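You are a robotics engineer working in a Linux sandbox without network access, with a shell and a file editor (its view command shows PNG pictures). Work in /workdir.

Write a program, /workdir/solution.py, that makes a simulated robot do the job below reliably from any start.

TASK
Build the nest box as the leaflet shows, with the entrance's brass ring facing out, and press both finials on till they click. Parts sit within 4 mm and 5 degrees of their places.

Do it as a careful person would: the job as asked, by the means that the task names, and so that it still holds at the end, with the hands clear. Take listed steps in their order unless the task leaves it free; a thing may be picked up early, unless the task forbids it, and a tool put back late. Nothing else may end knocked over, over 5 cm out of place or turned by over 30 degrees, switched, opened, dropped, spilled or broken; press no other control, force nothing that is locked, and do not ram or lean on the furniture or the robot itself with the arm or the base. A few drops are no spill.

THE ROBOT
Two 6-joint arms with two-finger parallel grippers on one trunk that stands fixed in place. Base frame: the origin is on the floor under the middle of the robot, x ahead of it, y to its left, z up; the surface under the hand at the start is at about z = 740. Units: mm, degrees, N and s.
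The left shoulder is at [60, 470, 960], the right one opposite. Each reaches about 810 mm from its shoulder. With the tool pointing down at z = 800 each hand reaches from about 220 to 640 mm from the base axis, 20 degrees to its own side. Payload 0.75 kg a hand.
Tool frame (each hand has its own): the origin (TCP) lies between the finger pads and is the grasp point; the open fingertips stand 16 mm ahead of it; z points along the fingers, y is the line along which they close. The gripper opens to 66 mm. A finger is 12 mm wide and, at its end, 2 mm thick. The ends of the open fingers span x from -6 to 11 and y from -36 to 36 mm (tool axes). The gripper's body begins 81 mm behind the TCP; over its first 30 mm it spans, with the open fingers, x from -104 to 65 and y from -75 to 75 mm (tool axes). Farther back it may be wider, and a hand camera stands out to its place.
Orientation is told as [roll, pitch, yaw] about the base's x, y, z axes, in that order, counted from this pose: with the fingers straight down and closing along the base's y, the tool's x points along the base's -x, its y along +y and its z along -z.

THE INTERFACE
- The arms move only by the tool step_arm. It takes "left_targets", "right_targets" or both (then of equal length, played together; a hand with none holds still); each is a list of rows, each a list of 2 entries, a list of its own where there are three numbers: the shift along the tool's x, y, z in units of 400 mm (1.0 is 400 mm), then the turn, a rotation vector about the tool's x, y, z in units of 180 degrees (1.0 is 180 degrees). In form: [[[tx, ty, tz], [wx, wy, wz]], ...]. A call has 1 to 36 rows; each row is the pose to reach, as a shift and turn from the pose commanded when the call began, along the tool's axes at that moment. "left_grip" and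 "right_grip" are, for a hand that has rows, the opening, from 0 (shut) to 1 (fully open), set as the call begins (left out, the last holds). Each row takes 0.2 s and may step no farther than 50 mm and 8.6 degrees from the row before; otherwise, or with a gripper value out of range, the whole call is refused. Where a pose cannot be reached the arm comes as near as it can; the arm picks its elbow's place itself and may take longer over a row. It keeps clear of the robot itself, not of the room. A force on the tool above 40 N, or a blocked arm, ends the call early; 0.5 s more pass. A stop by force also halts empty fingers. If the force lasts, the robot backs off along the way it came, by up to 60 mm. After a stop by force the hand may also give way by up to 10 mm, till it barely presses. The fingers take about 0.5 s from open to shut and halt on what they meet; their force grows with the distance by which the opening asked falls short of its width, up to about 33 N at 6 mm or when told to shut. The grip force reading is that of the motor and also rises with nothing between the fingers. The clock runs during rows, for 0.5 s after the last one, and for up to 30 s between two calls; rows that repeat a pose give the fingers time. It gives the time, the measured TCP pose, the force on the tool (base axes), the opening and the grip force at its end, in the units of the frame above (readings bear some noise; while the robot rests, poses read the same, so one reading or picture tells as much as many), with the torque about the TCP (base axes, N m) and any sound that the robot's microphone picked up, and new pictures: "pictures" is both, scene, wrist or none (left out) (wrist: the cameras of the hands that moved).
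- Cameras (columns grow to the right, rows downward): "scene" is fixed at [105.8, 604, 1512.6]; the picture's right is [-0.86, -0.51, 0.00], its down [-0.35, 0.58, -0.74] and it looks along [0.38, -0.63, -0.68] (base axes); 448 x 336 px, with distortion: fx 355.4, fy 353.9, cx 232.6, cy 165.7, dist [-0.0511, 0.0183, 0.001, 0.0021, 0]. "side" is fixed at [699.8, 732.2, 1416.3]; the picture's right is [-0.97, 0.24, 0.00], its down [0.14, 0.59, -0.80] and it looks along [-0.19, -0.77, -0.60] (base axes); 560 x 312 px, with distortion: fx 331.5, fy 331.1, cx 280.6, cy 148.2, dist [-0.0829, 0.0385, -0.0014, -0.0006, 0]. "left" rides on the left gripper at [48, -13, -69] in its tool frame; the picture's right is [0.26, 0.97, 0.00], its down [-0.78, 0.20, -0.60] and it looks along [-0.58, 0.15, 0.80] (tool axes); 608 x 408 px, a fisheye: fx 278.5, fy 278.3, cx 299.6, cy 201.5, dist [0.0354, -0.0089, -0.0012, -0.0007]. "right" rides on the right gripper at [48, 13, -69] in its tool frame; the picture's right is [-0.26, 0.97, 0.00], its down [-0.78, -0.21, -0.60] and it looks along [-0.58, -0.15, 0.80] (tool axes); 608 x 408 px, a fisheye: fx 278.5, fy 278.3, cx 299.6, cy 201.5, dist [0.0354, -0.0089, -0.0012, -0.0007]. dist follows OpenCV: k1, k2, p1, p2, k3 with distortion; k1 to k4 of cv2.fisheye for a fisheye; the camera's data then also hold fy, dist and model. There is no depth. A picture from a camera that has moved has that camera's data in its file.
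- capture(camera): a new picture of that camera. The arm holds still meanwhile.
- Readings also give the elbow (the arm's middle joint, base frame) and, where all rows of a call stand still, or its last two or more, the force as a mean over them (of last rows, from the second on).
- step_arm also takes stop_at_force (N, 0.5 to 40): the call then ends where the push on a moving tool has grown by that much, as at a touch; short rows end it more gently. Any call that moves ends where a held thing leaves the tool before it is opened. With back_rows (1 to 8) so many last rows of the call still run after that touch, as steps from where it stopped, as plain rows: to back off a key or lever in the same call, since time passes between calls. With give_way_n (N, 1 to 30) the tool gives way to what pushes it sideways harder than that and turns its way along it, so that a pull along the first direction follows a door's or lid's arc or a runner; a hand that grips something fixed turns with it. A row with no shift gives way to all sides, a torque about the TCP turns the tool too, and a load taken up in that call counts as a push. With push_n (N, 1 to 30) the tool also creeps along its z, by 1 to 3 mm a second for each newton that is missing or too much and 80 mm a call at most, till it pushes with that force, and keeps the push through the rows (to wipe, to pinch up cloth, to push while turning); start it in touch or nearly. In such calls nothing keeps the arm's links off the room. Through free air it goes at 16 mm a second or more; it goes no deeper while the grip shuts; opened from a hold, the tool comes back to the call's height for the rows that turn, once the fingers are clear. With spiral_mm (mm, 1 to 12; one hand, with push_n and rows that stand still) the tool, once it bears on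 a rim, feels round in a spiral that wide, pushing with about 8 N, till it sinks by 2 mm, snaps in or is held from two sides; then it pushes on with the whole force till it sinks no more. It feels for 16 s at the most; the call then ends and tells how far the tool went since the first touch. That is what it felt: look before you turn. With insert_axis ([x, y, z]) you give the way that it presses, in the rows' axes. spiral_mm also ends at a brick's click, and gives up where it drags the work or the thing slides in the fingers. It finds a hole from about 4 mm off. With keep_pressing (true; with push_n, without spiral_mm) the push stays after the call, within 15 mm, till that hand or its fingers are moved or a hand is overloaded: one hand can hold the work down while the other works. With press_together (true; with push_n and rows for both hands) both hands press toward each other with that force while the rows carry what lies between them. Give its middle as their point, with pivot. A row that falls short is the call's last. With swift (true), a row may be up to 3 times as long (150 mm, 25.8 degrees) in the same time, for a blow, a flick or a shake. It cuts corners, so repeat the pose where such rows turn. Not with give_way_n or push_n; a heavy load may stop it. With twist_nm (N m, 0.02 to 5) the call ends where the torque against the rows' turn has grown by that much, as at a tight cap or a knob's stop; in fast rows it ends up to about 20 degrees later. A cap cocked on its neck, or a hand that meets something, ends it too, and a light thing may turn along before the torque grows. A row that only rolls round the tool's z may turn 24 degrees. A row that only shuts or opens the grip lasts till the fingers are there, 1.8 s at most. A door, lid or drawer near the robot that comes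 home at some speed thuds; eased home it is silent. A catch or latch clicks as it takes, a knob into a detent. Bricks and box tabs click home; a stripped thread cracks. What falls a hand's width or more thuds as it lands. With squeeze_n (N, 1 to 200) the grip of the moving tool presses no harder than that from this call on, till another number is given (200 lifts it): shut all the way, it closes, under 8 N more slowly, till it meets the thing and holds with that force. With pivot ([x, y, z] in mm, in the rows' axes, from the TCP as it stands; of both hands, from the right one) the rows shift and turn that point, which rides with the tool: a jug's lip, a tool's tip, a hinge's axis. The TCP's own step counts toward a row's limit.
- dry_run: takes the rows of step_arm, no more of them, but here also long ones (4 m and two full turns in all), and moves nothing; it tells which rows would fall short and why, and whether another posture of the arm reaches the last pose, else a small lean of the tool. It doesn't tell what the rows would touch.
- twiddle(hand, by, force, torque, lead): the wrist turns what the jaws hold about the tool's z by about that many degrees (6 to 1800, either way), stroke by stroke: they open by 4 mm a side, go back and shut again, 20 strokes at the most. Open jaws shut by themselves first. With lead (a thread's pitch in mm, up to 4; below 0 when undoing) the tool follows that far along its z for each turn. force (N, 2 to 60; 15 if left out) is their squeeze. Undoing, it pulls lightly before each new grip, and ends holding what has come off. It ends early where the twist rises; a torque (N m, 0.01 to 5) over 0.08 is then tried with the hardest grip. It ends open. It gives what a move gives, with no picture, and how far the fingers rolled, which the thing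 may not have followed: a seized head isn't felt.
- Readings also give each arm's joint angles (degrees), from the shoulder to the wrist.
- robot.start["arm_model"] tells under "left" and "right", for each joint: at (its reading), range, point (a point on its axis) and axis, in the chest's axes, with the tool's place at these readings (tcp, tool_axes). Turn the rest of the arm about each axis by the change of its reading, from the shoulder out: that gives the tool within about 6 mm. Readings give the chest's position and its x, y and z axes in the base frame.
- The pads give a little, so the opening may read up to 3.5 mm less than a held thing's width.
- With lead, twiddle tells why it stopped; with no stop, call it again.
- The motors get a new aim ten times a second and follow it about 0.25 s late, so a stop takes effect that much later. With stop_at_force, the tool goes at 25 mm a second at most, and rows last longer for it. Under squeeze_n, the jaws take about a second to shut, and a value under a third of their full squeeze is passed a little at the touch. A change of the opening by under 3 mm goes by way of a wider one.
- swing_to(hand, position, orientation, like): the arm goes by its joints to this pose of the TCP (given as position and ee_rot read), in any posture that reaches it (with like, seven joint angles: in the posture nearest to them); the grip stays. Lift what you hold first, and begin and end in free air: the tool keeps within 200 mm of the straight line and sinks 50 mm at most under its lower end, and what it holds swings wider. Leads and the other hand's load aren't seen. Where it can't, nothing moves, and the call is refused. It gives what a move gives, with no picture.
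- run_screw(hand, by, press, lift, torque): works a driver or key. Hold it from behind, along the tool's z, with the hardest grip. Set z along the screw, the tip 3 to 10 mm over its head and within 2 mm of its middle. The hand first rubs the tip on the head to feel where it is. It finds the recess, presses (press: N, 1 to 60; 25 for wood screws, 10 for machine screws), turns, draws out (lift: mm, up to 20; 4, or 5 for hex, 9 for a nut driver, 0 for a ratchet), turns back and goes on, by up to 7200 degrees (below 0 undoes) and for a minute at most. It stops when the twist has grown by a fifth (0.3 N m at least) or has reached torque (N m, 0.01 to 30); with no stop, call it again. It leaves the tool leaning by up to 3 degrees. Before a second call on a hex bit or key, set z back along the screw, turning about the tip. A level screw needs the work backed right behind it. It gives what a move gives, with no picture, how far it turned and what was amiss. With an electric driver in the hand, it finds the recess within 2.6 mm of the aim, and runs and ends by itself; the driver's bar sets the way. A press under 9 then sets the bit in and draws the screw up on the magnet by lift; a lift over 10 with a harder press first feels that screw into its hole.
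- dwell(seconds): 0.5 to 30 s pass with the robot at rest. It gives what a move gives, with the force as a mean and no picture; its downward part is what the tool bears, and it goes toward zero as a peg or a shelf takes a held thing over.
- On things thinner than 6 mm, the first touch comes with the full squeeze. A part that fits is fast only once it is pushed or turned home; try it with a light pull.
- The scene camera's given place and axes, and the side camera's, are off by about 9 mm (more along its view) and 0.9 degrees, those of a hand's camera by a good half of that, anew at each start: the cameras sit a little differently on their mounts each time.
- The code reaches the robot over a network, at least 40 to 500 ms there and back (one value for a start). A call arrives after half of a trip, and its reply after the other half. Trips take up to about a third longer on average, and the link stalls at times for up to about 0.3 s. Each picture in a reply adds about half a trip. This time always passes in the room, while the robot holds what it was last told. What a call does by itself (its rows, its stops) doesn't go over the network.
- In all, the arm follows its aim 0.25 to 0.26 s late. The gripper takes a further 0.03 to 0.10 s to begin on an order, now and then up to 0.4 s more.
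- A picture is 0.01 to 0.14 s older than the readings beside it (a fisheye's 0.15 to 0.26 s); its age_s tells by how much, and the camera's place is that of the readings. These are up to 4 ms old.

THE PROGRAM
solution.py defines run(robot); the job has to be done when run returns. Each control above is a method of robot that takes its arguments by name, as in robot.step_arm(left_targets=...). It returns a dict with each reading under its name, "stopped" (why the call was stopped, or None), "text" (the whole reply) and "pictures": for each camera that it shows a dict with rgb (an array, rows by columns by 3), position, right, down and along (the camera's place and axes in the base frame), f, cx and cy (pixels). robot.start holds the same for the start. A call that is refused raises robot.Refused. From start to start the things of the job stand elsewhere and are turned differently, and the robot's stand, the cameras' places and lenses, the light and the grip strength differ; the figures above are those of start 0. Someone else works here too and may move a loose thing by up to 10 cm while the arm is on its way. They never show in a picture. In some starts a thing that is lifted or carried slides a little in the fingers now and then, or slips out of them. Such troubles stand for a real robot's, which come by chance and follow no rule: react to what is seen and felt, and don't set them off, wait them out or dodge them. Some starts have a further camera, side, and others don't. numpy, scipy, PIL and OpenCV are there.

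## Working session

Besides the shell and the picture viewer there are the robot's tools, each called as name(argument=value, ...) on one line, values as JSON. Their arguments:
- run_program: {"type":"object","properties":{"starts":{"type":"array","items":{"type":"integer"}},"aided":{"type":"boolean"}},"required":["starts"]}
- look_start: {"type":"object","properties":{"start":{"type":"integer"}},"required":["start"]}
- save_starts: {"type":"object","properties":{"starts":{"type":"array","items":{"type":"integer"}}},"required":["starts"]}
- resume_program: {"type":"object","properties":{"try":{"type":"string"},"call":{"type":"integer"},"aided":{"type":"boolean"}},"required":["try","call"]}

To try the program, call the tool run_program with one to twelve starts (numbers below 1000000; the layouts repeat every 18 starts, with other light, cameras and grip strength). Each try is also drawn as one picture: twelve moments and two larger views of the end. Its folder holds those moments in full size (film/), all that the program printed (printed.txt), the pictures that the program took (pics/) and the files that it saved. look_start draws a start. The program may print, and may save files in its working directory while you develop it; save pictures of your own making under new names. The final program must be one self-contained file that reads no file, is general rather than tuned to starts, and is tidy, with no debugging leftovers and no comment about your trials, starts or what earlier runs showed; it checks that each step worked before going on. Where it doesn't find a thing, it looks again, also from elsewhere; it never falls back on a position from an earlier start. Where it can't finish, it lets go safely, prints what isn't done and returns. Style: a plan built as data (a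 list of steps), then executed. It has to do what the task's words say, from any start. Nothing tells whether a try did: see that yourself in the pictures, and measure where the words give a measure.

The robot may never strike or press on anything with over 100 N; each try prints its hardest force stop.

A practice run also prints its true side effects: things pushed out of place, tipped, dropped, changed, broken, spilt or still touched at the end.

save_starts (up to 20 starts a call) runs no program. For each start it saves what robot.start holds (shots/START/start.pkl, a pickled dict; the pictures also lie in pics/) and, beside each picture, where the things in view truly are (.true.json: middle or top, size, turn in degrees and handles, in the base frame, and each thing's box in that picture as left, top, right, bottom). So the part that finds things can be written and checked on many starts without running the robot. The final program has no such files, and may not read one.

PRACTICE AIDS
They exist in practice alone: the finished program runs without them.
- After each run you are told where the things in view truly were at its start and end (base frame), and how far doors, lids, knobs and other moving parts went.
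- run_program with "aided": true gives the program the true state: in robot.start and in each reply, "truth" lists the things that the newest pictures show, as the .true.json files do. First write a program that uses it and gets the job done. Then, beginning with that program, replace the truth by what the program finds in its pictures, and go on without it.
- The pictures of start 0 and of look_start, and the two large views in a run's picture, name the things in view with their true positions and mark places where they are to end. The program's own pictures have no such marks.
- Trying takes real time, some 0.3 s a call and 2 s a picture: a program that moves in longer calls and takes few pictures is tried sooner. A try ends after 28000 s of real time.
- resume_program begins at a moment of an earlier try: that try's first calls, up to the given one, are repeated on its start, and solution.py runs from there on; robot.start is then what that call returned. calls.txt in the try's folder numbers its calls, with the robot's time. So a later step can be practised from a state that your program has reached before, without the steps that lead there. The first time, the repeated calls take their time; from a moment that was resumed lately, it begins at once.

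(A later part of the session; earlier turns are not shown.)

```bash
cd /workdir; cat src/a_head.py src/b_shape.py
```

```text
"""Builds the nest box. Lengths are in mm, angles in degrees, poses are 4 x 4 matrices."""
import collections
import contextlib
import itertools
import math

import cv2
import numpy as np
from scipy.spatial import ConvexHull, cKDTree

TABLE, OPEN = 740.0, 66.0
DOWN = np.diag([-1.0, 1.0, -1.0])
X, Y, UP = np.eye(3)


class Trouble(Exception):
    """A step did not work out."""


class Hopeless(Trouble):
    """A step did not work out, and another try would not help."""


# ---------------------------------------------------------------- geometry

def norm(v):
    return np.linalg.norm(v, axis=-1)


def unit(v):
    v = np.asarray(v, float)
    return v / (norm(v)[..., None] + 1e-12)


def turn(vector):
    return cv2.Rodrigues(np.radians(np.asarray(vector, float)))[0]


def turn_of(R):
    return np.degrees(cv2.Rodrigues(np.ascontiguousarray(R[:3, :3]))[0].ravel())


def rx(angle):
    c, s = math.cos(math.radians(angle)), math.sin(math.radians(angle))
    return np.array([[1, 0, 0], [0, c, -s], [0, s, c]])


def ry(angle):
    c, s = math.cos(math.radians(angle)), math.sin(math.radians(angle))
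    return np.array([[c, 0, s], [0, 1, 0], [-s, 0, c]])


def rz(angle):
    c, s = math.cos(math.radians(angle)), math.sin(math.radians(angle))
    return np.array([[c, -s, 0], [s, c, 0], [0, 0, 1]])


def pose(place=(0, 0, 0), R=None):
    T = np.eye(4)
    T[:3, 3] = place
    if R is not None:
        T[:3, :3] = R
    return T


def inv(T):
    return pose(-T[:3, :3].T @ T[:3, 3], T[:3, :3].T)


def apply(T, points):
    return np.asarray(points, float) @ T[:3, :3].T + T[:3, 3]


def shifted(T, by):
    return pose(by) @ T


def nudge(twist):
    return pose(twist[:3], turn(twist[3:]))


def twist_of(T):
    return np.concatenate([T[:3, 3], turn_of(T)])


def adjoint(T):
    """Takes a small twist from the frame T to the frame that T is given in."""
    A = np.zeros((6, 6))
    A[:3, :3] = A[3:, 3:] = T[:3, :3]
    A[:3, 3:] = np.radians(np.cross(T[:3, 3], T[:3, :3].T).T)
    return A


def blend(A, B, part):
    return pose(A[:3, 3] + part * (B[:3, 3] - A[:3, 3]), A[:3, :3] @ turn(part * turn_of(inv(A) @ B)))


def yaw_of(T):
    return math.degrees(math.atan2(T[1, 0], T[0, 0]))


def tilt_of(T):
    return math.degrees(math.acos(min(1.0, T[2, 2])))


def circle(centre, axis, radius, count):
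    axis = unit(axis)
    u = unit(np.cross(axis, [1, 0, 0] if abs(axis[0]) < 0.9 else [0, 1, 0]))
    angle = np.arange(count)[:, None] * 2 * math.pi / count
    return np.asarray(centre, float) + radius * (np.cos(angle) * u + np.sin(angle) * np.cross(axis, u))


# ---------------------------------------------------------------- shapes

class Shape:
    """Convex solids, which hide and collide, with the sharp edges and turned profiles that a camera sees."""

    def __init__(self, pale=False):
        self.hulls, self.lines, self.turned, self.pale = [], [], [], pale

    def solid(self, corners):
        self.hulls.append(np.asarray(corners, float))
        return self

    def path(self, points, closed=True):
        points = np.asarray(points, float)
        self.lines += list(zip(points, np.roll(points, -1, 0)))[:None if closed else -1]
        return self

    def prism(self, outline, low, high, axes=(0, 1, 2), solid=True, edges=True, upright=None):
        ends = np.zeros((2, len(outline), 3))
        ends[:, :, list(axes[:2])] = outline
        ends[:, :, axes[2]] = [[low], [high]]
        if solid:
            self.solid(np.vstack(ends))
        if edges:
            self.path(ends[0]).path(ends[1])
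            self.lines += [(ends[0, i], ends[1, i]) for i in upright or range(len(outline))]
        return self

    def box(self, low, high, **how):
        outline = [(low[0], low[1]), (high[0], low[1]), (high[0], high[1]), (low[0], high[1])]
        return self.prism(outline, low[2], high[2], **how)

    def ring(self, centre, axis, radius, count=12):
        return self.path(circle(centre, axis, radius / math.cos(math.pi / count / 1.2), count))

    def lathe(self, origin, axis, profile, rims=()):
        origin, axis = np.asarray(origin, float), unit(axis)
        for (r0, h0), (r1, h1) in zip(profile, profile[1:]):
            if h1 != h0:
                self.turned.append((origin + axis * h0, origin + axis * h1, r0, r1))
                self.solid(np.vstack([circle(origin + axis * h, axis, r, 8) for r, h in ((r0, h0), (r1, h1))]))
        for i in rims:
            self.ring(origin + axis * profile[i][1], axis, profile[i][0])
        return self

    def join(self, other, T):
        self.hulls += [apply(T, corners) for corners in other.hulls]
        self.lines += list(apply(T, other.lines))
        return self

    def finish(self, spacing=9.0):
        planes, skin = [], []
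        for corners in self.hulls:
            hull = ConvexHull(corners)
            planes.append(hull.equations[np.unique(hull.equations.round(4), axis=0, return_index=True)[1]])
            for i, j in zip(*np.nonzero(hull.neighbors > np.arange(len(hull.neighbors))[:, None])):
                if hull.equations[i, :3] @ hull.equations[hull.neighbors[i, j], :3] < 0.99:
                    a, b = corners[np.delete(hull.simplices[i], j)]
                    skin.append(np.linspace(a, b, 2 + int(norm(b - a) / spacing)))
        skin = np.vstack(skin)
        self.skin = skin[np.unique((skin / 3).round(), axis=0, return_index=True)[1]]
        self.planes = np.vstack(planes)
        self.first = np.cumsum([0] + [len(p) for p in planes])[:-1]
        self.corners = np.vstack(self.hulls)
        self.low, self.high = self.corners.min(0), self.corners.max(0)
        self.middle, self.radius = (self.low + self.high) / 2, norm(self.high - self.low) / 2
        self.lines = np.array(self.lines).reshape(-1, 2, 3)
        return self

    def edges(self, eye):
        """The sharp edges, and the outlines of the turned pieces as seen from eye."""
        lines = [self.lines]
        for a, b, r0, r1 in self.turned:
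            axis = unit(b - a)
            up = (eye - a) @ axis
            out = eye - a - up * axis
            cos = (r0 + (r1 - r0) / norm(b - a) * up) / (norm(out) + 1e-9)
            for sign in (-1, 1):
                n = unit(out) * cos + sign * np.cross(axis, unit(out)) * math.sqrt(max(0.0, 1 - cos * cos))
                lines.append([[a + r0 * n, b + r1 * n]] if abs(cos) < 0.98 else [[a, a]])
        return np.vstack(lines)

    def outline(self, eye, step):
        """Points on the edges, step radians apart, with their tangents and the number of their edge."""
        lines = self.edges(eye)
        span = lines[:, 1] - lines[:, 0]
        length = norm(span)
        count = np.maximum(1, np.round(length / (step * norm(lines.mean(1) - eye)))).astype(int) * (length > 0.1)
        edge = np.repeat(np.arange(len(lines)), count)
        part = (np.arange(len(edge)) - (np.cumsum(count) - count)[edge] + 0.5) / count[edge]
        return lines[edge, 0] + span[edge] * part[:, None], unit(span[edge]), edge

    def clearness(self, eye, points, tangents):
        """How plainly each edge point shows: a pale shape's lengthwise edges hardly do unless they bound it."""
        if not self.pale:
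            return np.ones(len(points))
        beyond, aside = eye + 2 * (points - eye), 2 * unit(np.cross(points - eye, tangents))
        inner = self.hides(eye, beyond + aside) & self.hides(eye, beyond - aside)
        return np.where(inner & (np.abs(tangents[:, 0]) > 0.999), 0.1, 1.0)

    def hides(self, eye, points, margin=-0.25):
        """Which of the points lie behind this shape."""
        ray = points - eye
        ray[np.abs(ray) < 1e-9] = 1e-9
        a, b = (self.low - 1 - abs(margin) - eye) / ray, (self.high + 1 + abs(margin) - eye) / ray
        near = np.minimum(a, b).max(1).clip(0) < np.maximum(a, b).min(1).clip(None, 1)
        if near.any():
            rate = ray[near] @ self.planes[:, :3].T
            rate[np.abs(rate) < 1e-9] = 1e-9
            t = (margin - self.planes[:, :3] @ eye - self.planes[:, 3]) / rate
            enter = np.maximum.reduceat(np.where(rate < 0, t, 0.0), self.first, axis=1)
            leave = np.minimum.reduceat(np.where(rate > 0, t, 1.0), self.first, axis=1)
            near[near] = (enter.clip(0) < leave.clip(None, 1)).any(1)
        return near

    def gap(self, points, within=30.0):
        """About how far the nearest of the points lies outside this shape, up to within."""
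        outside = np.maximum(self.low - points, points - self.high).max(1)
        near = outside < within
        if not near.any():
            return within
        heights = np.maximum.reduceat(points[near] @ self.planes[:, :3].T + self.planes[:, 3], self.first, axis=1)
        return min(within, np.maximum(heights.min(1), outside[near]).min())


def cut_corners(half_x, low, high, cut):
    return [(cut - half_x, low), (half_x - cut, low), (half_x, low + cut), (half_x, high - cut),
            (half_x - cut, high), (cut - half_x, high), (-half_x, high - cut), (-half_x, low + cut)]


PITCH = 56.0
CORNERS = [(PITCH, PITCH), (-PITCH, PITCH), (-PITCH, -PITCH), (PITCH, -PITCH)]


def floor_shape():
    shape = Shape().prism(cut_corners(80, -80, 80, 4), 0, 18)
    for x, y in CORNERS:
        shape.path([(x + u, y + v, 18) for u, v in ((8, 8), (8, -8), (-8, -8), (-8, 8))])
    return shape


def post_shape():
    """The origin is at the shoulder; the grooves face +x and +y."""
    w, d = 4.3, 8.0
    outline = [(-14, -14), (14, -14), (14, -w), (d, -w), (d, w), (14, w),
               (14, 14), (w, 14), (w, d), (-w, d), (-w, 14), (-14, 14)]
    shape = Shape().prism(outline, 0, 140, solid=False, upright=[0, 1, 2, 5, 6, 7, 10, 11])
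    for high in ((d, d), (14, -w), (-w, 14)):
        shape.box((-14, -14, 0), (*high, 140), edges=False)
    shape.box((w, w, 0), (14, 14, 140), edges=False).box((-7.7, -7.7, -16), (7.7, 7.7, 0), edges=False)
    for x, y in itertools.product((-7.7, 7.7), repeat=2):
        shape.path([(x, y, 0), (x, y, -14)], False)
    return shape.lathe((0, 0, 140), UP, [(3.9, 0), (3.9, 9.5), (2.2, 12)], rims=[0])


def wall_shape(entrance):
    """The brass ring is on the -y face."""
    shape = Shape().prism(cut_corners(47.5, 0, 139, 1.5), -4, 4, axes=(0, 2, 1), upright=[1, 2, 3, 4, 5, 6, 7, 0])
    if entrance:
        shape.ring((0, -4.3, 102), (0, 1, 0), 25.3, 24)
        for y in (-4, 4):
            shape.ring((0, y, 102), (0, 1, 0), 13.5, 16).ring((0, y, 60), (0, 1, 0), 3.9)
    return shape


def gable_shape():
    shape = Shape().prism([(-70, 0), (70, 0), (70, 16), (15, 71), (-15, 71), (-70, 16)], -12, 12, axes=(0, 2, 1))
    shape.lathe((0, 0, 71), UP, [(3.85, 0), (3.85, 29), (2.6, 32)], rims=[0])
    for side in (1, -1):
        shape.lathe((side * 53.9, 0, 32.1), (side, 0, 1), [(3.8, 0), (3.8, 12), (2, 15)], rims=[0])
    return shape


ROOF_HOLE = 55.0


def roof_shape():
    shape = Shape().box((-88, -5, 0), (88, 5, 110))
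    for x, y in itertools.product((-PITCH, PITCH), (-5, 5)):
        shape.ring((x, y, ROOF_HOLE), (0, 1, 0), 4)
    return shape


def ridge_shape():
    outline = [(-14, 0), (14, 0), (23, 9.2), (23, 12.8), (14, 22), (-14, 22), (-23, 12.8), (-23, 9.2)]
    shape = Shape(pale=True).prism(outline, -88, 88, axes=(1, 2, 0))
    return shape.ring((-PITCH, 0, 22), UP, 3.9).ring((PITCH, 0, 22), UP, 3.9)


def finger_shape(side):
    """A finger whose tip lies at y = 0."""
    def mirrored(points):
        return np.array(points, float) * [1, side, 1]
    tip = [(8, 0.2, 15.5), (-2, 0.2, 15.5), (8, 1.9, 15.5), (-2, 1.9, 15.5)]
    shape = Shape().solid(mirrored(tip + [(-27.1, 7.1, -55), (19.2, 6, -40), (19.2, 25.8, -40), (-24, 20, -55),
                                          (15, 7, -55), (15, 27, -55)]))
    shape.solid(mirrored(np.vstack([circle((19.9, y, -49.4), (0, 1, 0), 8, 8) for y in (6, 27)])))
    shape.solid(mirrored(list(itertools.product((-20, 22), (8, 30), (-82, -55)))))
    return shape.path(mirrored([(-19.6, 5.0, -34), tip[1], tip[0]]), False).path(
        mirrored([tip[2], (16.7, 20.4, -27.5)]), False)


def palm_shape():
    shape = Shape().box((-32, -62, -135), (32, 62, -81), edges=False)
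    shape.box((-104, -30, -140), (-30, 30, -81), edges=False).box((30, -32, -105), (65, 32, -72), edges=False)
    return shape.box((-35, -35, -235), (35, 35, -135), edges=False)


SHAPES = {name: shape.finish() for name, shape in {
    'floor': floor_shape(), 'post': post_shape(), 'wall': wall_shape(False), 'entrance': wall_shape(True),
    'gable': gable_shape(), 'roof': roof_shape(), 'ridge': ridge_shape(),
    'finial': Shape().lathe((0, 0, 0), UP, [(10.6, 0), (10.6, 11.5), (6, 13.7), (11.7, 20.7), (9.9, 27.9), (0.5, 33)],
                            rims=[0, 1, 3, 4]),
    'perch': Shape().lathe((0, 0, 0), (-1, 0, 0), [(2.4, -16), (3.6, -14), (3.6, 0), (6.6, 0), (6.6, 30), (5.1, 34)],
                           rims=[0, 3, 5]),
    'post rack': Shape().box((-125, -25, 0), (125, 25, 20)),
    'wall rack': Shape().box((-55, -96, 0), (55, 96, 28)),
    'roof rack': Shape().box((-60, -47, 0), (60, 47, 28)),
    'leaflet': Shape().prism([(-80, 0), (120, 0), (80, 270), (72, 270)], -220, 220, axes=(0, 2, 1), edges=False),
    'finger+': finger_shape(1), 'finger-': finger_shape(-1), 'palm': palm_shape(),
    'link': Shape().box((-28, -28, -20), (28, 28, 310), edges=False),
}.items()}
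```

```bash
cd /workdir; tail -n +420 src/j_skills.py; cat src/k_plan.py src/g_drive.py
```

```text
    def untried(self, arm, grip):
        return not grip.loose and (arm, grip) not in self.failed

    def choice(self, place):
        """The parts to choose from. A post that stands wrongly goes first, as does a fallen one that can get there."""
        world = self.world
        parts = [part for part in world.of_kind(place.kind) if part.home is None]
        for part in parts:
            if part.holder is self.floor:
                return [part]
            if part.kind == 'post' and part.holder is None:
                source, target = resting(world, part, part.pose()), seat(world, part, place, place.frame(world))
                if cheapest(source, target, self.untried) or passing(source, target, self.untried)[1]:
                    return [part]
        return parts

    def fetch(self, place):
        """Takes a part in a grip that will do for its place, and tells that move."""
        world, self.passage = self.world, None
        for _ in range(3):
            frame, parts = place.frame(world), self.choice(place)
            target, sources = seat(world, parts[0], place, frame), [resting(world, part, part.pose()) for part in parts]
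            move = min(filter(None, (cheapest(source, target, self.untried) for source in sources)),
                       key=lambda move: move.price, default=None)
            direct = move.price if move else math.inf
            if direct < 8:
                break
            if place.kind not in ('finial', 'perch'):
                price, first, second, T = min((passing(source, target, self.untried) for source in sources),
                                              key=lambda option: option[0])
                if price + 3 < direct:
                    self.failed.add((second.arm, second.grip))
                    self.pass_on(first, second, T)
                    self.passage = (first, second, T)
                    return second
            if place.kind not in LOOSE:
                break
            area = footprint(self.floor.shape, frame)
            price, first, spot = min((staging(world, part, place, frame, area) for part in parts),
                                     key=lambda option: option[0])
            if price >= direct:
                break
            self.set_down(first, spot)
            self.find_lost()
        if move is None:
            raise Trouble('found no way to take the %s to its place' % place.kind)
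        note('FIT', place.kind, round(move.price, 1), move.arm.name, move.part.middle(), 'z',
             (move.part.pose() @ move.grip.T)[:3, 2], move.grip.T[:3, 3])
        self.failed.add((move.arm, move.grip))
        self.take(move.arm, move.part, move.grip)
        self.lift(move.arm)
        return move

    def fit(self, place):
        if self.fitting is None:
            move = self.fetch(place)
            self.fitting = Fitting(self, move.arm, self.floor, place, SAME[place.kind][move.way])
        self.fitting.run()
        part, home, self.fitting = self.fitting.part, place.T @ self.fitting.same, None
        self.failed.clear()
        if part.kind == 'post' and part.origin[0] in (None, self.floor):
            self.retire()
            self.find_grooves([part], [])
            if abs(yaw_of(inv(home) @ part.local)) > 45:
                raise Trouble('the grooves of a post face the wrong way')
        part.home = home
        self.world.jostle(self.floor, 0.2)

    def put_back(self, arm):
        """Returns the part in the hand to where it came from, or else leaves it on the table."""
        part = arm.held
        holder, local = part.origin
        if self.passage and self.passage[1][1:3] == (part, arm):
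            first, _, T = self.passage
            self.hand_to(first, T)
            arm = first.arm
        if holder is not None:
            return Fitting(self, arm, holder, Berth(part.kind, holder, local), np.eye(4)).run()
        if arm.strain(local @ inv(part.local)) == math.inf:
            return self.set_aside(arm)
        return self.lower(arm, local)

    def set_aside(self, arm):
        world, part = self.world, arm.held
        for _, T in free_spots(world, part, footprint(HOUSE, self.floor.pose())):
            spot = resting(world, part, T)
            move = cheapest(spot, spot, lambda other, grip: other is arm and grip is arm.grip)
            if move and move.price < 20:
                return self.lower(arm, T @ SAME[part.kind][move.way])
        raise Trouble('found nowhere to put the %s down' % part.kind)

    def recover(self):
        """Makes ready for another try. A part that is on its way to its place gets a second run in the same grip, if
        that grip still leaves the hand room."""
        fitting = self.fitting
        for arm in self.world.arms:
            part = arm.held
            if part is self.floor:
                part.lost = True
                self.let_go(arm, arm.grip.loosed)
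            elif part and not self.holds(arm):
                self.fitting = arm.held = None
                self.grip(arm, arm.grip.loosed)
                self.seek_dropped(part)
            elif part and not (fitting and fitting.runs < 2 and not fitting.cramped()):
                self.regrip(arm)
                break
        if fitting and fitting is self.fitting and not fitting.arm.held and fitting.runs > 1:
            self.fitting = None
            self.seek_dropped(fitting.part)
        if not any(arm.held for arm in self.world.arms):
            self.retire()

    def regrip(self, arm):
        """A part that came from the other hand goes there and back; any other is put back, if the hand gets there."""
        fitting, self.fitting = self.fitting, None
        holder, local = arm.held.origin
        if fitting and self.passage:
            *both, T = self.passage
            for move in both:
                self.hand_to(move, T)
            self.fitting, fitting.runs = fitting, 0
        elif fitting and holder and arm.strain(holder.pose() @ local @ inv(arm.held.local)) > 20:
            self.fitting = fitting
        else:
            self.put_back(arm)

    def give_up(self):
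        """Empties the hands and takes them clear, as far as that still goes."""
        for arm, skill in itertools.product(self.world.arms, (self.put_back, self.set_aside)):
            if arm.held:
                    skill(arm)
            self.retire()

    def clear_site(self, places):
        """Chooses a site within reach of both arms and sets aside those parts in the way that can be got at."""
        world, floor = self.world, self.floor
        self.site = site = site_for(world)
        note('SITE', site[:2, 3])
        for _ in range(10):
            self.find_lost()
            swept = footprint(floor.shape, floor.pose(), site)
            for part in [part for part in world.of_kind(*LOOSE) if in_way(world, part, site, swept)]:
                place = next(place for place in places if place.kind == part.kind)
                _, move, spot = staging(world, part, place, site, swept)
                if move:
                    self.set_down(move, spot)
                    break
            else:
                return
        raise Trouble('found no way to clear the table')

    def prepare(self, places):
        """Draws the floor board to a cleared site."""
        world, floor = self.world, self.floor
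        self.clear_site(places)
        for _ in range(5):
            self.find_lost()
            miss = miss_of(floor.pose(), self.site)
            if norm(miss[:3]) < 12 and abs(miss[5]) < 5:
                return
            source = Station(world, floor, [[floor.pose()]])
            for share in (1, 0.6, 0.3):
                goal = blend(floor.pose(), self.site, share)
                move = cheapest(source, Station(world, floor, [[blend(floor.pose(), goal, 0.5), goal]]))
                if move:
                    self.drag(move, goal)
                    break
        raise Trouble('the floor board could not be brought within reach')


# ---------------------------------------------------------------- the plan

PLACES = [
    ('far right post', post_place(1, -1)), ('far left post', post_place(1, 1)),
    ('near right post', post_place(-1, -1)), ('near left post', post_place(-1, 1)),
    ('right wall', wall_place('wall', 0)), ('back wall', wall_place('wall', 90)),
    ('left wall', wall_place('wall', 180)), ('entrance wall', wall_place('entrance', -90)), ('perch', PERCH_PLACE),
    ('back gable', gable_place(1)), ('front gable', gable_place(-1)),
    ('left roof board', roof_place(1)), ('right roof board', roof_place(-1)), ('ridge bar', RIDGE_PLACE),
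    ('back finial', finial_place(1)), ('front finial', finial_place(-1)),
]
PLAN = [
    ('find the parts', Builder.survey),
    ('bring the floor board within reach', Builder.prepare, [place for _, place in PLACES]),
    *[('fit the ' + name, Builder.fit, place) for name, place in PLACES],
    ('take the hands clear', Builder.retire),
]
TRIES = 6


def carry_out(builder, skill, *arguments):
    for attempt in range(TRIES):
        try:
            if attempt:
                builder.recover()
            builder.find_lost()
            return skill(builder, *arguments)
        except (Trouble, builder.robot.Refused) as trouble:
            note('TROUBLE', trouble)
            if attempt == TRIES - 1 or isinstance(trouble, Hopeless):
                raise


def run(robot):
    builder = Builder(robot)
    for number, (_, *step) in enumerate(PLAN):
        try:
            carry_out(builder, *step)
        except Exception as trouble:
            note('GIVE UP', __import__('traceback').format_exc())
            builder.give_up()
            print('Stopped:', trouble)
            print('Not done:', '; '.join(step[0] for step in PLAN[number:]))
            return
        note('STEP', number)
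    if builder.latched < 2:
        builder.doubts.append('not both finials are fast')
    if builder.doubts:
        print('All parts are on, but:', '; '.join(builder.doubts))
    else:
        print('The nest box is built, and both finials have clicked.')
# ---------------------------------------------------------------- driving the arms

FRICTION = np.array([0.16, 1.1, 0.33, 0.25, 0.25, 0.2])
RUN, LEAST_RUN = 16.0, np.array([0.35, 0.6, 0.5, 0.0, 0.5, 0.0])
STIFFNESS = np.array([2.0, 2.6, 4.6, 0.9, 0.9, 0.9])


def miss_of(T, goal):
    return np.concatenate([goal[:3, 3] - T[:3, 3], turn_of(goal[:3, :3] @ T[:3, :3].T)])


def stray(T, goal, points, axis):
    """How far the points, which ride with the tool, lie from where they would be at goal: across axis and along it."""
    off = apply(T @ inv(goal), points).reshape(-1, 3) - points
    return norm(off - np.outer(off @ axis, axis)).max(), (off @ axis).min()


class Driver:
    """Moves the arms. Each joint trails its command by its friction, so the command leads by that much."""

    def __init__(self, robot):
        self.robot, self.world = robot, World(robot.start)
        self.reply, self.latched = robot.start, 0

    def call(self, name, **arguments):
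        """Takes in the readings, and counts the finials that are fast: each snaps on, and pops if it comes loose."""
        self.reply = getattr(self.robot, name)(**arguments)
        self.world.read(self.reply)
        heard = str(self.reply.get('heard'))
        self.latched += heard.count('snap') + heard.count('click') - heard.count('pop')
        return self.reply

    def send(self, arm, commands, width=None, rest=0, **extra):
        """Plays joint commands as rows; tells whether they all ran."""
        rows, before = [], arm.command
        for q in commands:
            step = inv(arm.chain(before)[2]) @ arm.chain(q)[2]
            count = int(max(norm(step[:3, 3]) / 42, norm(turn_of(step)) / 7.5, np.abs(q - before).max() / 12)) + 1
            rows += list(np.linspace(before, q, count + 1)[1:])
            before = q
        rows += [before] * rest
        for part in np.array_split(rows, 1 + (len(rows) - 1) // 36):
            back = inv(arm.chain(arm.command)[2])
            targets = [twist_of(back @ arm.chain(q)[2]) for q in part]
            arguments = {arm.name + '_targets': [[(t[:3] / 400).tolist(), (t[3:] / 180).tolist()] for t in targets]}
            if width is not None:
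                arguments[arm.name + '_grip'] = min(1.0, width / OPEN)
            reply = self.call('step_arm', **arguments, **extra)
            arm.command = part[-1]
            short = reply['stopped'] or any('out of reach' in key for key in reply)
            if short:
                arm.command, arm.heading = arm.q.copy(), np.zeros(6)
            if arm.held and not self.holds(arm):
                raise Trouble('the %s left the fingers' % arm.held.kind)
            if short:
                return False
        return True

    @staticmethod
    def holds(arm):
        return arm.width > 0.4 * arm.grip.width

    def follow(self, arm, path, width=None, rest=0, trust=0.8):
        """Takes the joints through the angles in path, and learns by the share trust from where they end."""
        commands, mark = [], arm.command - arm.heading * FRICTION
        for q in path:
            going = np.abs(q - mark) > 0.15
            arm.heading = np.where(going, np.sign(q - mark), arm.heading)
            mark = np.where(going, q, mark)
            commands.append(q + arm.heading * FRICTION)
        if not self.send(arm, commands, width, rest):
            return False
        arm.command = arm.command + trust * (arm.q + arm.heading * FRICTION - arm.command)
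        return True

    def travel(self, arm, goal, width=None, tries=3):
        """Goes to the joint angles goal through free air."""
        wide = arm.width if width is None else max(width, arm.width)
        way = [arm.q] + Room(self.world, arm).route(arm.q, goal, wide)
        path = []
        for a, b in zip(way, way[1:]):
            count = 2 + int(max(travel_length(b - a) / 38, np.abs(b - a).max() / 7))
            part = np.arange(1, count + 1) / count
            path += list(a + (b - a) * (part - 0.6 * np.sin(2 * math.pi * part) / (2 * math.pi))[:, None])
        if not self.follow(arm, path, width, rest=1):
            # A nearly straight arm takes its own friction for a push.
            if not tries or arm.q[2] > 50:
                raise Trouble('the %s arm was stopped on its way' % arm.name)
            self.travel(arm, goal, width, tries - 1)

    @staticmethod
    def joints(arm, T):
        q = arm.solve(T, -5)
        if q is None:
            raise Trouble('the %s arm cannot reach' % arm.name)
        return q

    def line(self, arm, start, goal, step):
        count = 1 + int(max(norm(goal[:3, 3] - start[:3, 3]), 3 * norm(turn_of(inv(start) @ goal))) / step - 0.01)
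        return [self.joints(arm, blend(start, goal, i / count)) for i in range(1, count + 1)]

    def glide(self, arm, goal, step=12.0, start=None, **how):
        """Takes the tool straight to the pose goal."""
        return self.follow(arm, self.line(arm, arm.tool() if start is None else start, goal, step), **how)

    def run_up(self, arm, goal, axis, trust, point=None, past=0.0):
        """Backs off and comes along axis to goal, or so far past it, in even steps, so that each joint stops alike
        every time. Joints that would hardly move are set early and then kept still."""
        q = self.joints(arm, goal)
        rates = arm.rates(q, goal[:3, 3] if point is None else point) * np.repeat([1, 3], 3)[:, None]
        wanted = np.append(RUN * axis, np.zeros(3))
        way = np.linalg.lstsq(rates, wanted, rcond=0.01)[0]
        idle = np.abs(way) < LEAST_RUN
        aside = idle * LEAST_RUN * np.sign(rates.T @ wanted + [20, 0, 0, 0, 0, 0])
        way = np.linalg.lstsq(rates * ~idle, wanted, rcond=0.01)[0]
        first = RUN - min(past, 0.0)
        lefts = np.append(first, np.linspace(first, -past, 1 + round((first + past) / 4))) / RUN
        path = [q - way * left - aside * max(0, 1 - max(0, i - 1) / 2) for i, left in enumerate(lefts)]
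        self.follow(arm, path, trust=trust)

    def push(self, arm, force, point):
        """Commands the joints so far past where they are that the tool presses with this force at point."""
        torque = np.degrees(arm.rates(arm.q, point)[:3].T @ force) / 1000
        arm.heading = np.where(np.abs(torque) > 0.6 * FRICTION * STIFFNESS, np.sign(torque), 0)
        goal = arm.q + arm.heading * FRICTION + torque / STIFFNESS
        self.send(arm, np.linspace(arm.command, goal, 4)[1:], rest=1)

    def relax(self, arm):
        arm.heading = np.zeros(6)
        self.send(arm, [arm.q])

    def grip(self, arm, width):
        self.send(arm, [], width, rest=3)

    def photo(self, arm):
        return View(arm, Shot(self.robot.capture(camera=arm.name)['pictures'][arm.name]), self.reply)

    def look(self, arm, *questions):
        view = self.photo(arm)
        self.world.weigh(arm, view.shot, questions, lambda other: self.photo(other).shot)
        return view
```

```bash
cd /workdir; cat src/h_scout.py; cat dev/mk.sh dev/sum.sh dev/allfake.sh dev/ed.py dev/meas.py dev/sheet.py; ls runs | tail -20
```

```text
# ---------------------------------------------------------------- looking around

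STOCK = {'leaflet': 1, 'post rack': 1, 'wall rack': 1, 'roof rack': 1, 'ridge': 1, 'gable': 2, 'finial': 2, 'perch': 1}
LOOKOUTS = [(280, 270, 1070, 10, -12, 0), (370, 90, 1040, 50, 35, 160), (540, 130, 1030, 35, 45, 160),
            (660, 300, 1030, 15, 45, 160)]
NOWHERE = pose((0, 0, -5000))


class Scout(Driver):

    @property
    def floor(self):
        return self.world.of_kind('floor')[0]

    def park(self, arm):
        goal = arm.solve(aim((300, -330 * arm.side, 1090), 25 * arm.side, 15))
        if travel_length(goal - arm.q) > 60:
            self.travel(arm, goal)

    def rise(self, arm):
        """Takes a low, empty hand straight up from among the things on the table, if there is room for that."""
        higher = arm.solve(shifted(arm.tool(), UP * 70))
        if arm.tool()[2, 3] < TABLE + 130 and not arm.held and higher is not None:
            if Room(self.world, arm).gap_at(higher, arm.width) > 10:
                self.glide(arm, arm.tool(higher))

    def retire(self):
        """Takes both hands clear, the higher one first unless the other is in its way."""
        arms = sorted(self.world.arms, key=lambda arm: -arm.tool()[2, 3])
        for arm in arms:
            with contextlib.suppress(Trouble):
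                self.rise(arm)
                self.park(arm)
        for arm in arms:
            self.park(arm)

    def reach(self, arm, tools, width=None):
        """Goes to the first of these poses of the tool; the other arm makes way for them all."""
        world, other = self.world, self.world.other(arm)
        postures = [self.joints(arm, T) for T in tools]
        if not other.held:
            standing = [body for body in world.bodies if body is not arm.held]
            room, direct = Room(world, other, standing, postures), Room(world, arm, standing)
            ends = [(arm.q, direct.gap_at(arm.q, OPEN))]
            if room.gap_at(other.q, OPEN) < 15 or not direct.passable(arm.q, postures[0], OPEN, ends):
                self.park(other)
        self.travel(arm, postures[0], width)

    def face(self, arm, points, distance, cost, shun=(), others=None):
        """Takes the arm to a good place to see the points from; tells whether it has one."""
        q = vantage(self.world, arm, points, distance, cost, shun, others)
        if q is not None:
            self.travel(arm, q, OPEN)
        return q is not None

    def review(self, views):
        """Takes in the pictures once more, with all that is known by now; yields each in its turn."""
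        world = self.world
        for arm in world.arms:
            world.cov[arm.slot, arm.slot] += np.diag(0.2 * ARM_DOUBT) ** 2
        for view in views:
            world.read(view.reply)
            world.see(view.arm, view.shot)
            view.settle(world)
            yield view
        world.read(self.reply)
        world.table = table_outline(views)

    def hunt(self, likenesses, views):
        """The pose of a thing of one of these likenesses that is not yet known, or None."""
        taken = [footprint(body.shape, body.pose()) for body in self.world.bodies if body.middle()[2] > 0]
        options = [likeness.hunt(views, self.world.table, taken) for likeness in likenesses]
        note('  hunt', likenesses[0].colour, *[x for option in options for x in (*option[2][:2], option[1])])
        covers = [likeness.cover(views, T) for likeness, (T, _, _) in zip(likenesses, options)]
        note('  cover', *covers)
        T, _, (colour, edges, _) = options[np.argmax(covers)]
        return T if colour + 2 * edges > (0.6 if likenesses[0].shape is PANEL else 1.15) else None

    def take_stock(self, kinds, views):
        world = self.world
        for kind in kinds:
            for _ in range(STOCK[kind] - len(world.of_kind(kind))):
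                T = self.hunt([LIKENESS[kind]], views)
                if T is None:
                    break
                found = [world.add(kind, T, found_doubt(kind))]
                if kind in RACKS:
                    found += [world.add(RACKS[kind][0], pose(place), [0.7, 0.7, 0.3, 0.5, 0.5, 1], found[0])
                              for place in RACKS[kind][1]]
                for view, body in itertools.product(views, found):
                    view.blank(body.shape, view.back @ body.pose(), 5)

    def find_floor(self, views):
        options = [(*LIKENESS['floor'].hunt([view], self.world.table)[:2], view) for view in views]
        T, score, view = max(options, key=lambda option: option[1])
        if score > 1.8:
            self.world.add('floor', T @ pose(R=rz(-90 * round(yaw_of(T) / 90))), ON_TABLE * [25, 25, 1, 1, 1, 5])
            views.sort(key=lambda other: other is not view)

    def groove_marks(self, view, post):
        """For the post's x and y, how much this picture speaks for a groove on that side and not on the opposite one:
        the middle of a grooved side differs in tone from both its flanks."""
        rows = np.array([(10.3, 0, 140.2), (12, 0, 140.2)] + [(14.2, 0, z) for z in range(10, 136, 12)])
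        marks = []
        for yaw in range(0, 360, 90):
            points = apply(post.pose() @ pose(R=rz(yaw)), rows[:, None] + np.outer([-9.2, 9.2, -2.4, 0, 2.4], Y))
            pixels = view.pixels(points)
            shown = view.shot.inside(pixels) & ~self.world.hidden(view.arm, np.vstack(points)).reshape(-1, 5)
            shown = shown.all(1) & (norm(pixels[:, 0] - pixels[:, 1]) > 6)
            tone = view.shot.sample(view.tone, pixels)[..., 0]
            contrast = np.abs(tone[:, :2] - tone[:, 2:].mean(1, keepdims=True)).min(1)
            marks.append((np.minimum(contrast / 0.4, 1) - 0.4) @ (shown * np.where(rows[:, 2] > 140, 4, 1)))
        return np.subtract(marks[:2], marks[2:])

    def ring_marks(self, view, wall):
        """For each face of the wall, how much this picture speaks for a brass ring: it is yellower than the wood."""
        marks = []
        for y in (-4.5, 4.5):
            points = apply(wall.pose(), [circle((0, y, 102), (0, 1, 0), radius, 24) for radius in (20, 31)])
            pixels = view.pixels(points)
            shown = (view.shot.inside(pixels) & ~self.world.hidden(view.arm, np.vstack(points)).reshape(2, -1)).all(0)
            yellow = view.shot.sample(view.tone, pixels) @ [0.5, 0.5, -1]
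            shown &= norm(pixels[0] - pixels[1]) > 3
            marks.append(((yellow[0] - yellow[1]) / 0.15 - 0.4).clip(-0.6, 1)[shown].sum())
        return np.array(marks)

    def close_view(self, points, side):
        """Yields a picture of the points from that side and above, if an arm can get there."""
        arm = self.world.arms[int(points.mean(0)[1] < 0)]
        if self.face(arm, points, 220, lambda way: 100 * abs(way @ side + 0.7)):
            view = self.look(arm)
            view.settle(self.world)
            yield view

    def find_grooves(self, posts, views):
        """Finds which way each post's grooves face."""
        marks = np.ones((len(posts), 2))
        for view in views:
            marks += [self.groove_marks(view, post) for post in posts]
        note('votes', *marks)
        for number, axis in np.ndindex(marks.shape):
            sides = [posts[number].pose() @ pose(R=rz(90 * axis + half)) for half in (0, 180)]
            for T in sorted(sides, key=lambda T: T[0, 0]):
                if abs(marks[number, axis]) < 8 and T[2, 0] > -0.5:
                    for view in self.close_view(apply(T, [(15, 0, 110), (11, 0, 141)]), T[:3, 0]):
                        marks += [self.groove_marks(view, post) for post in posts]
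                        note('votes', *marks)
        for post, (x, y) in zip(posts, np.where(marks > 0, 1, -1)):
            self.world.relabel(post, 'post', math.degrees(math.atan2(y, x)) - 45)

    def find_entrance(self, views):
        """Finds which wall is the entrance, and which face its ring is on."""
        walls = self.world.of_kind('wall')
        marks = sum(np.array([self.ring_marks(view, wall) for wall in walls]) for view in self.review(views))
        for number, face in sorted(np.ndindex(marks.shape), key=lambda index: -marks[index]):
            if marks.max() < 25:
                T = walls[number].pose() @ pose((0, 0, 102), rz(180 * face))
                for view in self.close_view(apply(T, circle((0, -5, 0), Y, 20, 8)), -T[:3, 1]):
                    marks += [self.ring_marks(view, wall) for wall in walls]
        note('rings', *marks)
        if marks.max() <= 15:
            raise Trouble('could not tell which wall is the entrance')
        number, face = np.unravel_index(marks.argmax(), marks.shape)
        self.world.relabel(walls[number], 'entrance', 180 * face)

    def further_views(self, views):
        """Yields new pictures of the spots on the table that the views show least."""
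        world = self.world
        spots = table_grid(40).reshape(-1, 3)
        spots = spots[depth_in(world.table, spots) > 20]
        for body in world.bodies:
            if body.middle()[2] > 0:
                spots = spots[depth_in(footprint(body.shape, body.pose()), spots) < -10]
        while len(spots):
            shown = sum(view.shot.sample(view.open, view.pixels(spots[None]))[0] for view in views)
            spot = spots[(shown + (spots[:, 0] - 500).clip(0) / 150).argmin()]
            spots = spots[norm(spots - spot) > 130]
            view = self.inspect(spot)
            if view:
                yield view

    def inspect(self, spot, *questions):
        """A picture of this spot of the table from well above, or None."""
        for arm in sorted(self.world.arms, key=lambda arm: norm(arm.shoulder - spot)):
            if not arm.held:
                if not self.world.other(arm).held:
                    self.park(self.world.other(arm))
                if self.face(arm, spot, 290, lambda way: 60 * (1 + way[2])):
                    view = self.look(arm, *questions)
                    view.settle(self.world)
                    return view
        return None

    def survey(self):
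        """Finds all the parts, and with them how the arms and their cameras truly stand."""
        world = self.world
        world.forget()
        views = [self.photo(arm) for arm in world.arms]
        for arm in world.arms:
            self.park(world.other(arm))
            for x, y, z, heading, tilt, roll in LOOKOUTS:
                self.travel(arm, arm.solve(aim((x, -y * arm.side, z), heading * arm.side, tilt, roll * arm.side), -3))
                views.append(self.photo(arm))
        self.identify(views)

    def identify(self, views):
        world = self.world
        list(self.review(views))
        for view in itertools.chain([None], itertools.islice(self.further_views(views), 10)):
            views += [view] if view else []
            if not world.of_kind('floor'):
                self.find_floor(views)
                list(self.review(views))
            self.take_stock(['leaflet', *RACKS], views)
            if all(world.of_kind(kind) for kind in RACKS) and not world.of_kind('entrance'):
                self.find_grooves(world.of_kind('post'), self.review(views))
                self.find_entrance(views)
            self.take_stock(STOCK, views)
            missing = [kind for kind, count in (STOCK | {'floor': 1}).items()
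                       if kind != 'leaflet' and len(world.of_kind(kind)) < count]
            if not missing:
                list(self.review(views))
                return
        raise Trouble('could not find: ' + ', '.join(missing))

    def audit(self, view):
        """Marks the loose things that the picture should show and does not."""
        world = self.world
        doubtful = [body for body in world.of_kind('floor', *LOOSE)
                    if body.holder is None and body.marks.seen > 15 and body.fit < 0.55]
        if doubtful:
            view.settle(world)
        for body in doubtful:
            likeness, T = LIKENESS[body.kind], body.pose()
            points = apply(T, likeness.inner)
            body.local = NOWHERE
            pixels = view.pixels(points)
            pixels = pixels[view.shot.inside(pixels) & ~world.hidden(view.arm, points)]
            body.local = T
            if len(pixels) > 25:
                body.lost |= view.shot.sample(view.colours['table'].astype(np.float32), pixels[None]).mean() > 0.4

    def relocate(self, part):
        """Finds a thing anew that is not where it was."""
        world, before = self.world, part.pose()
        riders = [body for body in world.bodies if body.holder is part]
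        likenesses = [each[part.kind] for each in (LIKENESS, TOPPLED) if part.kind in each]
        likenesses = [house_likeness(part, riders)] if riders else likenesses
        for arm in world.arms:
            self.rise(arm)
        first = self.inspect(before[:3, 3] * [1, 1, 0] + UP * TABLE)
        world.put(part, NOWHERE, ON_TABLE)
        views = []
        for view in filter(None, itertools.chain([first], itertools.islice(self.further_views(views), 10))):
            view.settle(world)
            views.append(view)
            T = self.hunt(likenesses, views)
            if T is not None:
                break
        else:
            raise Hopeless('could not find the %s again' % part.kind)
        world.lay(part, T @ pose(R=rz(90 * round(yaw_of(inv(T) @ before) / 90))) if part is self.floor else T)
        questions = [swapped(part)] if reversible(part) else []
        if part.kind in ('ridge', 'post'):
            questions.append(propped(part, view.arm.camera()[:3, 3]))
        world.weigh(view.arm, view.shot, questions)
        part.lost = False
        note('RELOCATED', part.kind, before[:3, 3], part.pose()[:3, 3], part.fit, part.pose()[:3, 2])
        if part.kind == 'post':
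            view.settle(world)
            self.find_grooves([part], [view])
#!/bin/bash
# mk.sh experiment.py : build a development solution
cd /workdir/dev; cat ../src/[a-y]_*.py aid.py dbg.py "$@" > ../solution.py; python -m py_compile ../solution.py
#!/bin/bash
# one line per run: taps per part, and anything odd
for d in /workdir/runs/$1*; do echo -n "== $(basename $d): "; awk '/ FIT /{printf " %s%s%.0f",substr($3,1,2),toupper(substr($5,1,1)),$4} / PASS /{printf " H%.0f+%.0f",$4,$5} / MOVE /{printf " M-%s",substr($3,1,2)} / DRAG /{printf " D"} /  tap /{printf "%s",($NF=="IN")?"":"."} /  seated .*False/{printf "?"} / DONE /{if($3<0.5||$5>3||$6<-2)printf "[%s %s %s %s]",$1,$3,$5,$6} /snap/{printf "*";next} /RELOCATED/{printf " <%s reloc %s>",$1,$3} /TROUBLE|Error|Trouble|  ! /{printf " <%s>",substr($0,1,90)} /KEPT last/{printf " | call %s t %s\n",$1,$5}' $d/notes.txt; done
#!/bin/bash
cd /workdir/dev; mkdir -p /tmp/fk
printf "%s\n" "$@" | xargs -P2 -I{} sh -c 'python fake.py {} > /tmp/fk/{}.txt 2>&1'
for k in "$@"; do echo -n "$k: "; cat /tmp/fk/start$k/notes.txt /tmp/fk/$k.txt | awk '/SITE/{printf "%s%s%s ",$3,$4,$5} /DRAG/{printf "D%.0f ",$4} / MOVE /{printf "M-%s%.0f ",substr($3,1,2),$5} / PASS /{printf "H%.0f+%.0f ",$4,$5} /FIT/{printf "%s%s%.0f ",substr($3,1,1),toupper(substr($5,1,1)),$4} /KEPT last/{printf "t %.0f ",$5} /^real/{printf "cpu %s ",$4} /^pics/{printf "%s",$0} /TROUBLE|^FAILED/{printf "<%s> ",substr($0,1,60)} END{print ""}'; done
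def sub(f,a,b,n=1):
    f='/workdir/src/'+f; s=open(f).read(); assert s.count(a)==n,(f,a,s.count(a)); open(f,'w').write(s.replace(a,b))
# end poses as reported (x y z yaw): floor, 4 posts, entrance, 3 walls, perch, 2 gables, 2 roofs, ridge, finial
import numpy as np,sys
def rz(a): c,s=np.cos(np.radians(a)),np.sin(np.radians(a)); return np.array([[c,-s],[s,c]])
def wrap(a,p): return (a+p/2)%p-p/2
for line in sys.stdin:
    k,rest=line.split(':'); R=np.array([[float(v) for v in e.split()] for e in rest.split(';')]); f=R[0]; y0=wrap(f[3],90)
    L=np.c_[(R[:,:2]-f[:2])@rz(y0),R[:,2],R[:,3]-y0]; d=[];a=[]
    def add(r,p,yaw,per): d.append(np.linalg.norm(r[:3]-p)); a.append(abs(wrap(r[3]-yaw,per)) if per else 0)
    for r in L[1:5]: s=np.sign(r[:2]); add(r,[*56*s,826],np.degrees(np.arctan2(s[1],s[0]))+135,360)
    add(L[5],[-56,0,827.5],-90,360)
    for r in L[6:9]: s=np.round(r[:2]/56); add(r,[*56*s,827.5],90*abs(s[0]),180)
    add(L[9],[-69,0,818],-90,360)
    for r in L[10:12]: add(r,[56*np.sign(r[0]),0,949.5],90,180)
    for r in L[12:14]: add(r,[0,57.4*np.sign(r[1]),933.6],90,180)
    add(L[14],[0,0,980],0,180); add(L[15],[56*np.sign(L[15,0]),0,1007.5],0,0)
    print(k,'worst mm %.1f (#%d) worst deg %.0f (#%d)'%(max(d),np.argmax(d)+1,max(a),np.argmax(a)+1),'listed finial:','front' if L[15,0]<0 else 'back')
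import cv2,numpy as np,glob,sys,os
run,lo,hi=sys.argv[1],int(sys.argv[2]),int(sys.argv[3]); W=int(sys.argv[4]) if len(sys.argv)>4 else 150
fs=[f for f in sorted(glob.glob(f'/workdir/runs/{run}/pics/*.png')) if lo<=int(os.path.basename(f)[:3])<=hi and ('left' in f or 'right' in f)]
ims=[]
for f in fs:
    c=cv2.resize(cv2.imread(f)[:330,60:550],(W,int(W*330/490)),interpolation=cv2.INTER_AREA); cv2.putText(c,os.path.basename(f)[:5],(2,12),0,.42,(0,255,255),1); ims.append(c)
n=1950//W; ims+=[ims[0]*0]*(-len(ims)%n)
cv2.imwrite('/tmp/m.png',np.vstack([np.hstack(ims[i:i+n]) for i in range(0,len(ims),n)]))
026_start125
026_start130
026_start95
026_start96
026_start99
027_start120
028_start120
029_start95
030_start131
030_start132
030_start133
030_start134
030_start135
030_start136
030_start137
030_start138
030_start139
030_start140
030_start141
030_start142
```

```bash
cd /workdir; grep -l pop runs/*/notes.txt; for f in $(grep -l pop runs/*/notes.txt); do echo == $f; grep -n -B14 -A8 'pop' $f | cut -c1-200; done | head -150; cat dev/dbg.py dev/aid.py dev/r.py
```

```text
runs/026_start95/notes.txt
== runs/026_start95/notes.txt
422-547 FIT finial 3.9 right [551.3  -9.  756.5] z [ 0.3  0.7 -0.7] [-1.8 -3.1 20.8]
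423-549   sighted 0.85 151 [ 0.1 -0.  -0.   0.   0.   0.7]
424-551   at grip 3.08 0.89
425-552   at grip 1.91 1.54
426-553   at grip 0.42 -0.24
427-554   width 20.4 33.6
428-556   held 0.71 [-0.2  0.  -0.   0.1 -1.1 -0.1] 20.4
429-560   held 0.72 [-0.2 -0.  -0.1  0.4 -1.8 -0.1] 20.4
430-564   watched 0.9 0.94 [-2.4 -0.4 14.9 -4.7  1.  -0.1] [-0.1 -1.  -0.2]
431-565   hover (0.81, -4.37)
432-566   felt [ 0.1  1.2  3.3  0.1 -0.1 -0. ]
433-566   tap [ 0.1  1.2  3.3  0.1 -0.1 -0. ] IN
434-567   ! None {'heard': 'snap'}
435-567   in -1.0 [-0.1  0.8  1.4  0.1 -0.1  0.1] [3.4 4.2 8.3]
436:568   ! None {'heard': 'pop'}
437-569   watched 0.87 0.92 [ 0.4  0.4  1.1  0.1 -0.7  0.3] 
438-569   seated [ 0.4  0.4  1.1  0.1 -0.7  0.3] True True
439-572 DONE 0.85 149 0.15 -0.43 [ 0.3  0.4  0.4  1.6 -0.7 -0.5]
440-572 STEP 17
441-572 KEPT k17 time 1156.0
442-574 STEP 18
443-574 KEPT k18 time 1165.8
444-574 KEPT last time 1165.8
import pickle, time, os
np.set_printoptions(suppress=True,linewidth=200,precision=1)
class Tap:
    def __init__(s,robot): s.r=robot; s.start=robot.start; s.Refused=robot.Refused; s.log=[('start',{},robot.start)]
    def __getattr__(s,n):
        def f(**kw):
            r=getattr(s.r,n)(**kw); s.log.append((n,kw,r))
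            odd=[k for k in r if not k.startswith(('left_','right_','chest','left joints','right joints','stopped in')) and k not in('time','text','stopped','pictures','truth','taken','stops so far')]
            if r.get('stopped') or odd: note('  !',r.get('stopped'),{k:r[k] for k in odd})
            return r
        return f
def keep(d,name):
    w=d.world; st=dict(cov=w.cov,table=w.table,arms=[{k:v for k,v in a.__dict__.items() if k not in('held','grip')} for a in w.arms],
        bodies=[(b.kind,b.local,None if b.holder is None else b.holder.name if isinstance(b.holder,Arm) else w.bodies.index(b.holder),b.home) for b in w.bodies])
    pickle.dump(st,open(name+'.pkl','wb')); note('KEPT',name,'time',d.reply['time'])
def note(*a):
    def f(x): return round(float(x),2) if isinstance(x,float) else tuple(map(f,x)) if isinstance(x,tuple) else x
    with open('notes.txt','a') as o: print(len(TAPPED.log)-1,*map(f,a),file=o)
    if a[0]=='STEP': keep(D,f'k{a[1]}')
    if a[0]=='STEP' and a[1]==globals().get('LAST',99): raise SystemExit
Plain,plain_run=Builder,run
class Builder(Plain):
    def __init__(d,r):
        global D
        D=d; Plain.__init__(d,r)
    def look(d,arm,*q):
        v=Plain.look(d,arm,*q); n=len(d.robot.log)-1
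        cv2.imwrite(f'o{n:04d}.jpg',overlay(d.world,arm,v.shot,1.5,f'{n} {arm.name}')[...,::-1])
        bad=[f'{b.kind}:{b.fit*100:.0f}/{b.marks.seen}' for b in d.world.bodies if b.marks.seen>25 and b.fit<.5]
        if bad: note('   poor',*bad)
        return v
def run(robot):
    global TAPPED
    TAPPED=Tap(robot); t0=time.time(); pickle.dump(robot.start,open('start.pkl','wb'))
    try: plain_run(TAPPED)
    except SystemExit: pass
    except Exception as e:
        import traceback; note(traceback.format_exc()); print('FAILED',repr(e))
    finally:
        keep(D,'last'); pickle.dump(TAPPED.log,open('log.pkl','wb')); print('real',round(time.time()-t0),'cpu',round(time.process_time()))
def truth_scene(things):
    out=[];posts=[];walls=[];roofs=[]
    for t in things:
        n=t['name'];c=np.array(t['centre'],float);y=t['yaw']
        if 'floor' in n: out.append(['floor',pose(c-[0,0,9],rz(y))])
        elif 'post' in n: out.append(['post',pose(c-[0,0,68],rz(y))]);posts.append(c)
        elif 'wall' in n: out.append(['entrance' if 'entr' in n else 'wall',pose(c-[0,0,69],rz(y))]);walls.append(c)
        elif 'gable' in n: out.append(['gable',pose([c[0],c[1],740],rz(y))])
        elif 'roof' in n: out.append(['roof',pose(c-[0,0,55])]);roofs.append(c)
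        elif 'ridge' in n: out.append(['ridge',pose([c[0],c[1],740],rz(y))])
        elif 'finial' in n: out.append(['finial',pose([c[0],c[1],740])])
        elif 'perch' in n: out.append(['perch',pose([c[0],c[1],746.6],rz(y+90))@pose([9,0,0])])
    if len(posts)==4: out.append(['post rack',pose([*np.mean(posts,0)[:2],740])])
    if len(walls)==4: out.append(['wall rack',pose([*np.mean(walls,0)[:2],740])])
    if len(roofs)==2: out.append(['roof rack',pose([*np.mean(roofs,0)[:2],740])])
    return out
def seed(world,things):
    for k,T in truth_scene(things):
        d=np.array([.7,.7,.3,.5,.5,1]) if k in('post','wall','entrance','roof','perch') else ON_TABLE*.7
        world.add(k,T,d)
def overlay(world,arm,shot,z=1.5,text=''):
    im=cv2.resize(shot.rgb,None,fx=z,fy=z,interpolation=cv2.INTER_CUBIC)
    for b,t in world.traces(arm,shot,[0,1]+world.bodies,0.016).items():
        col=(0,255,255) if not isinstance(b,Body) else (0,255,0) if b.fit>=.5 else (255,0,255)
        for u,v in t.pixels: cv2.circle(im,(int((u+.5)*z*4-2),int((v+.5)*z*4-2)),3,col,-1,cv2.LINE_AA,2)
    cv2.putText(im,text,(4,16),0,.5,(255,255,0),1)
    return im
RESUME=('011_start0','k4')
```

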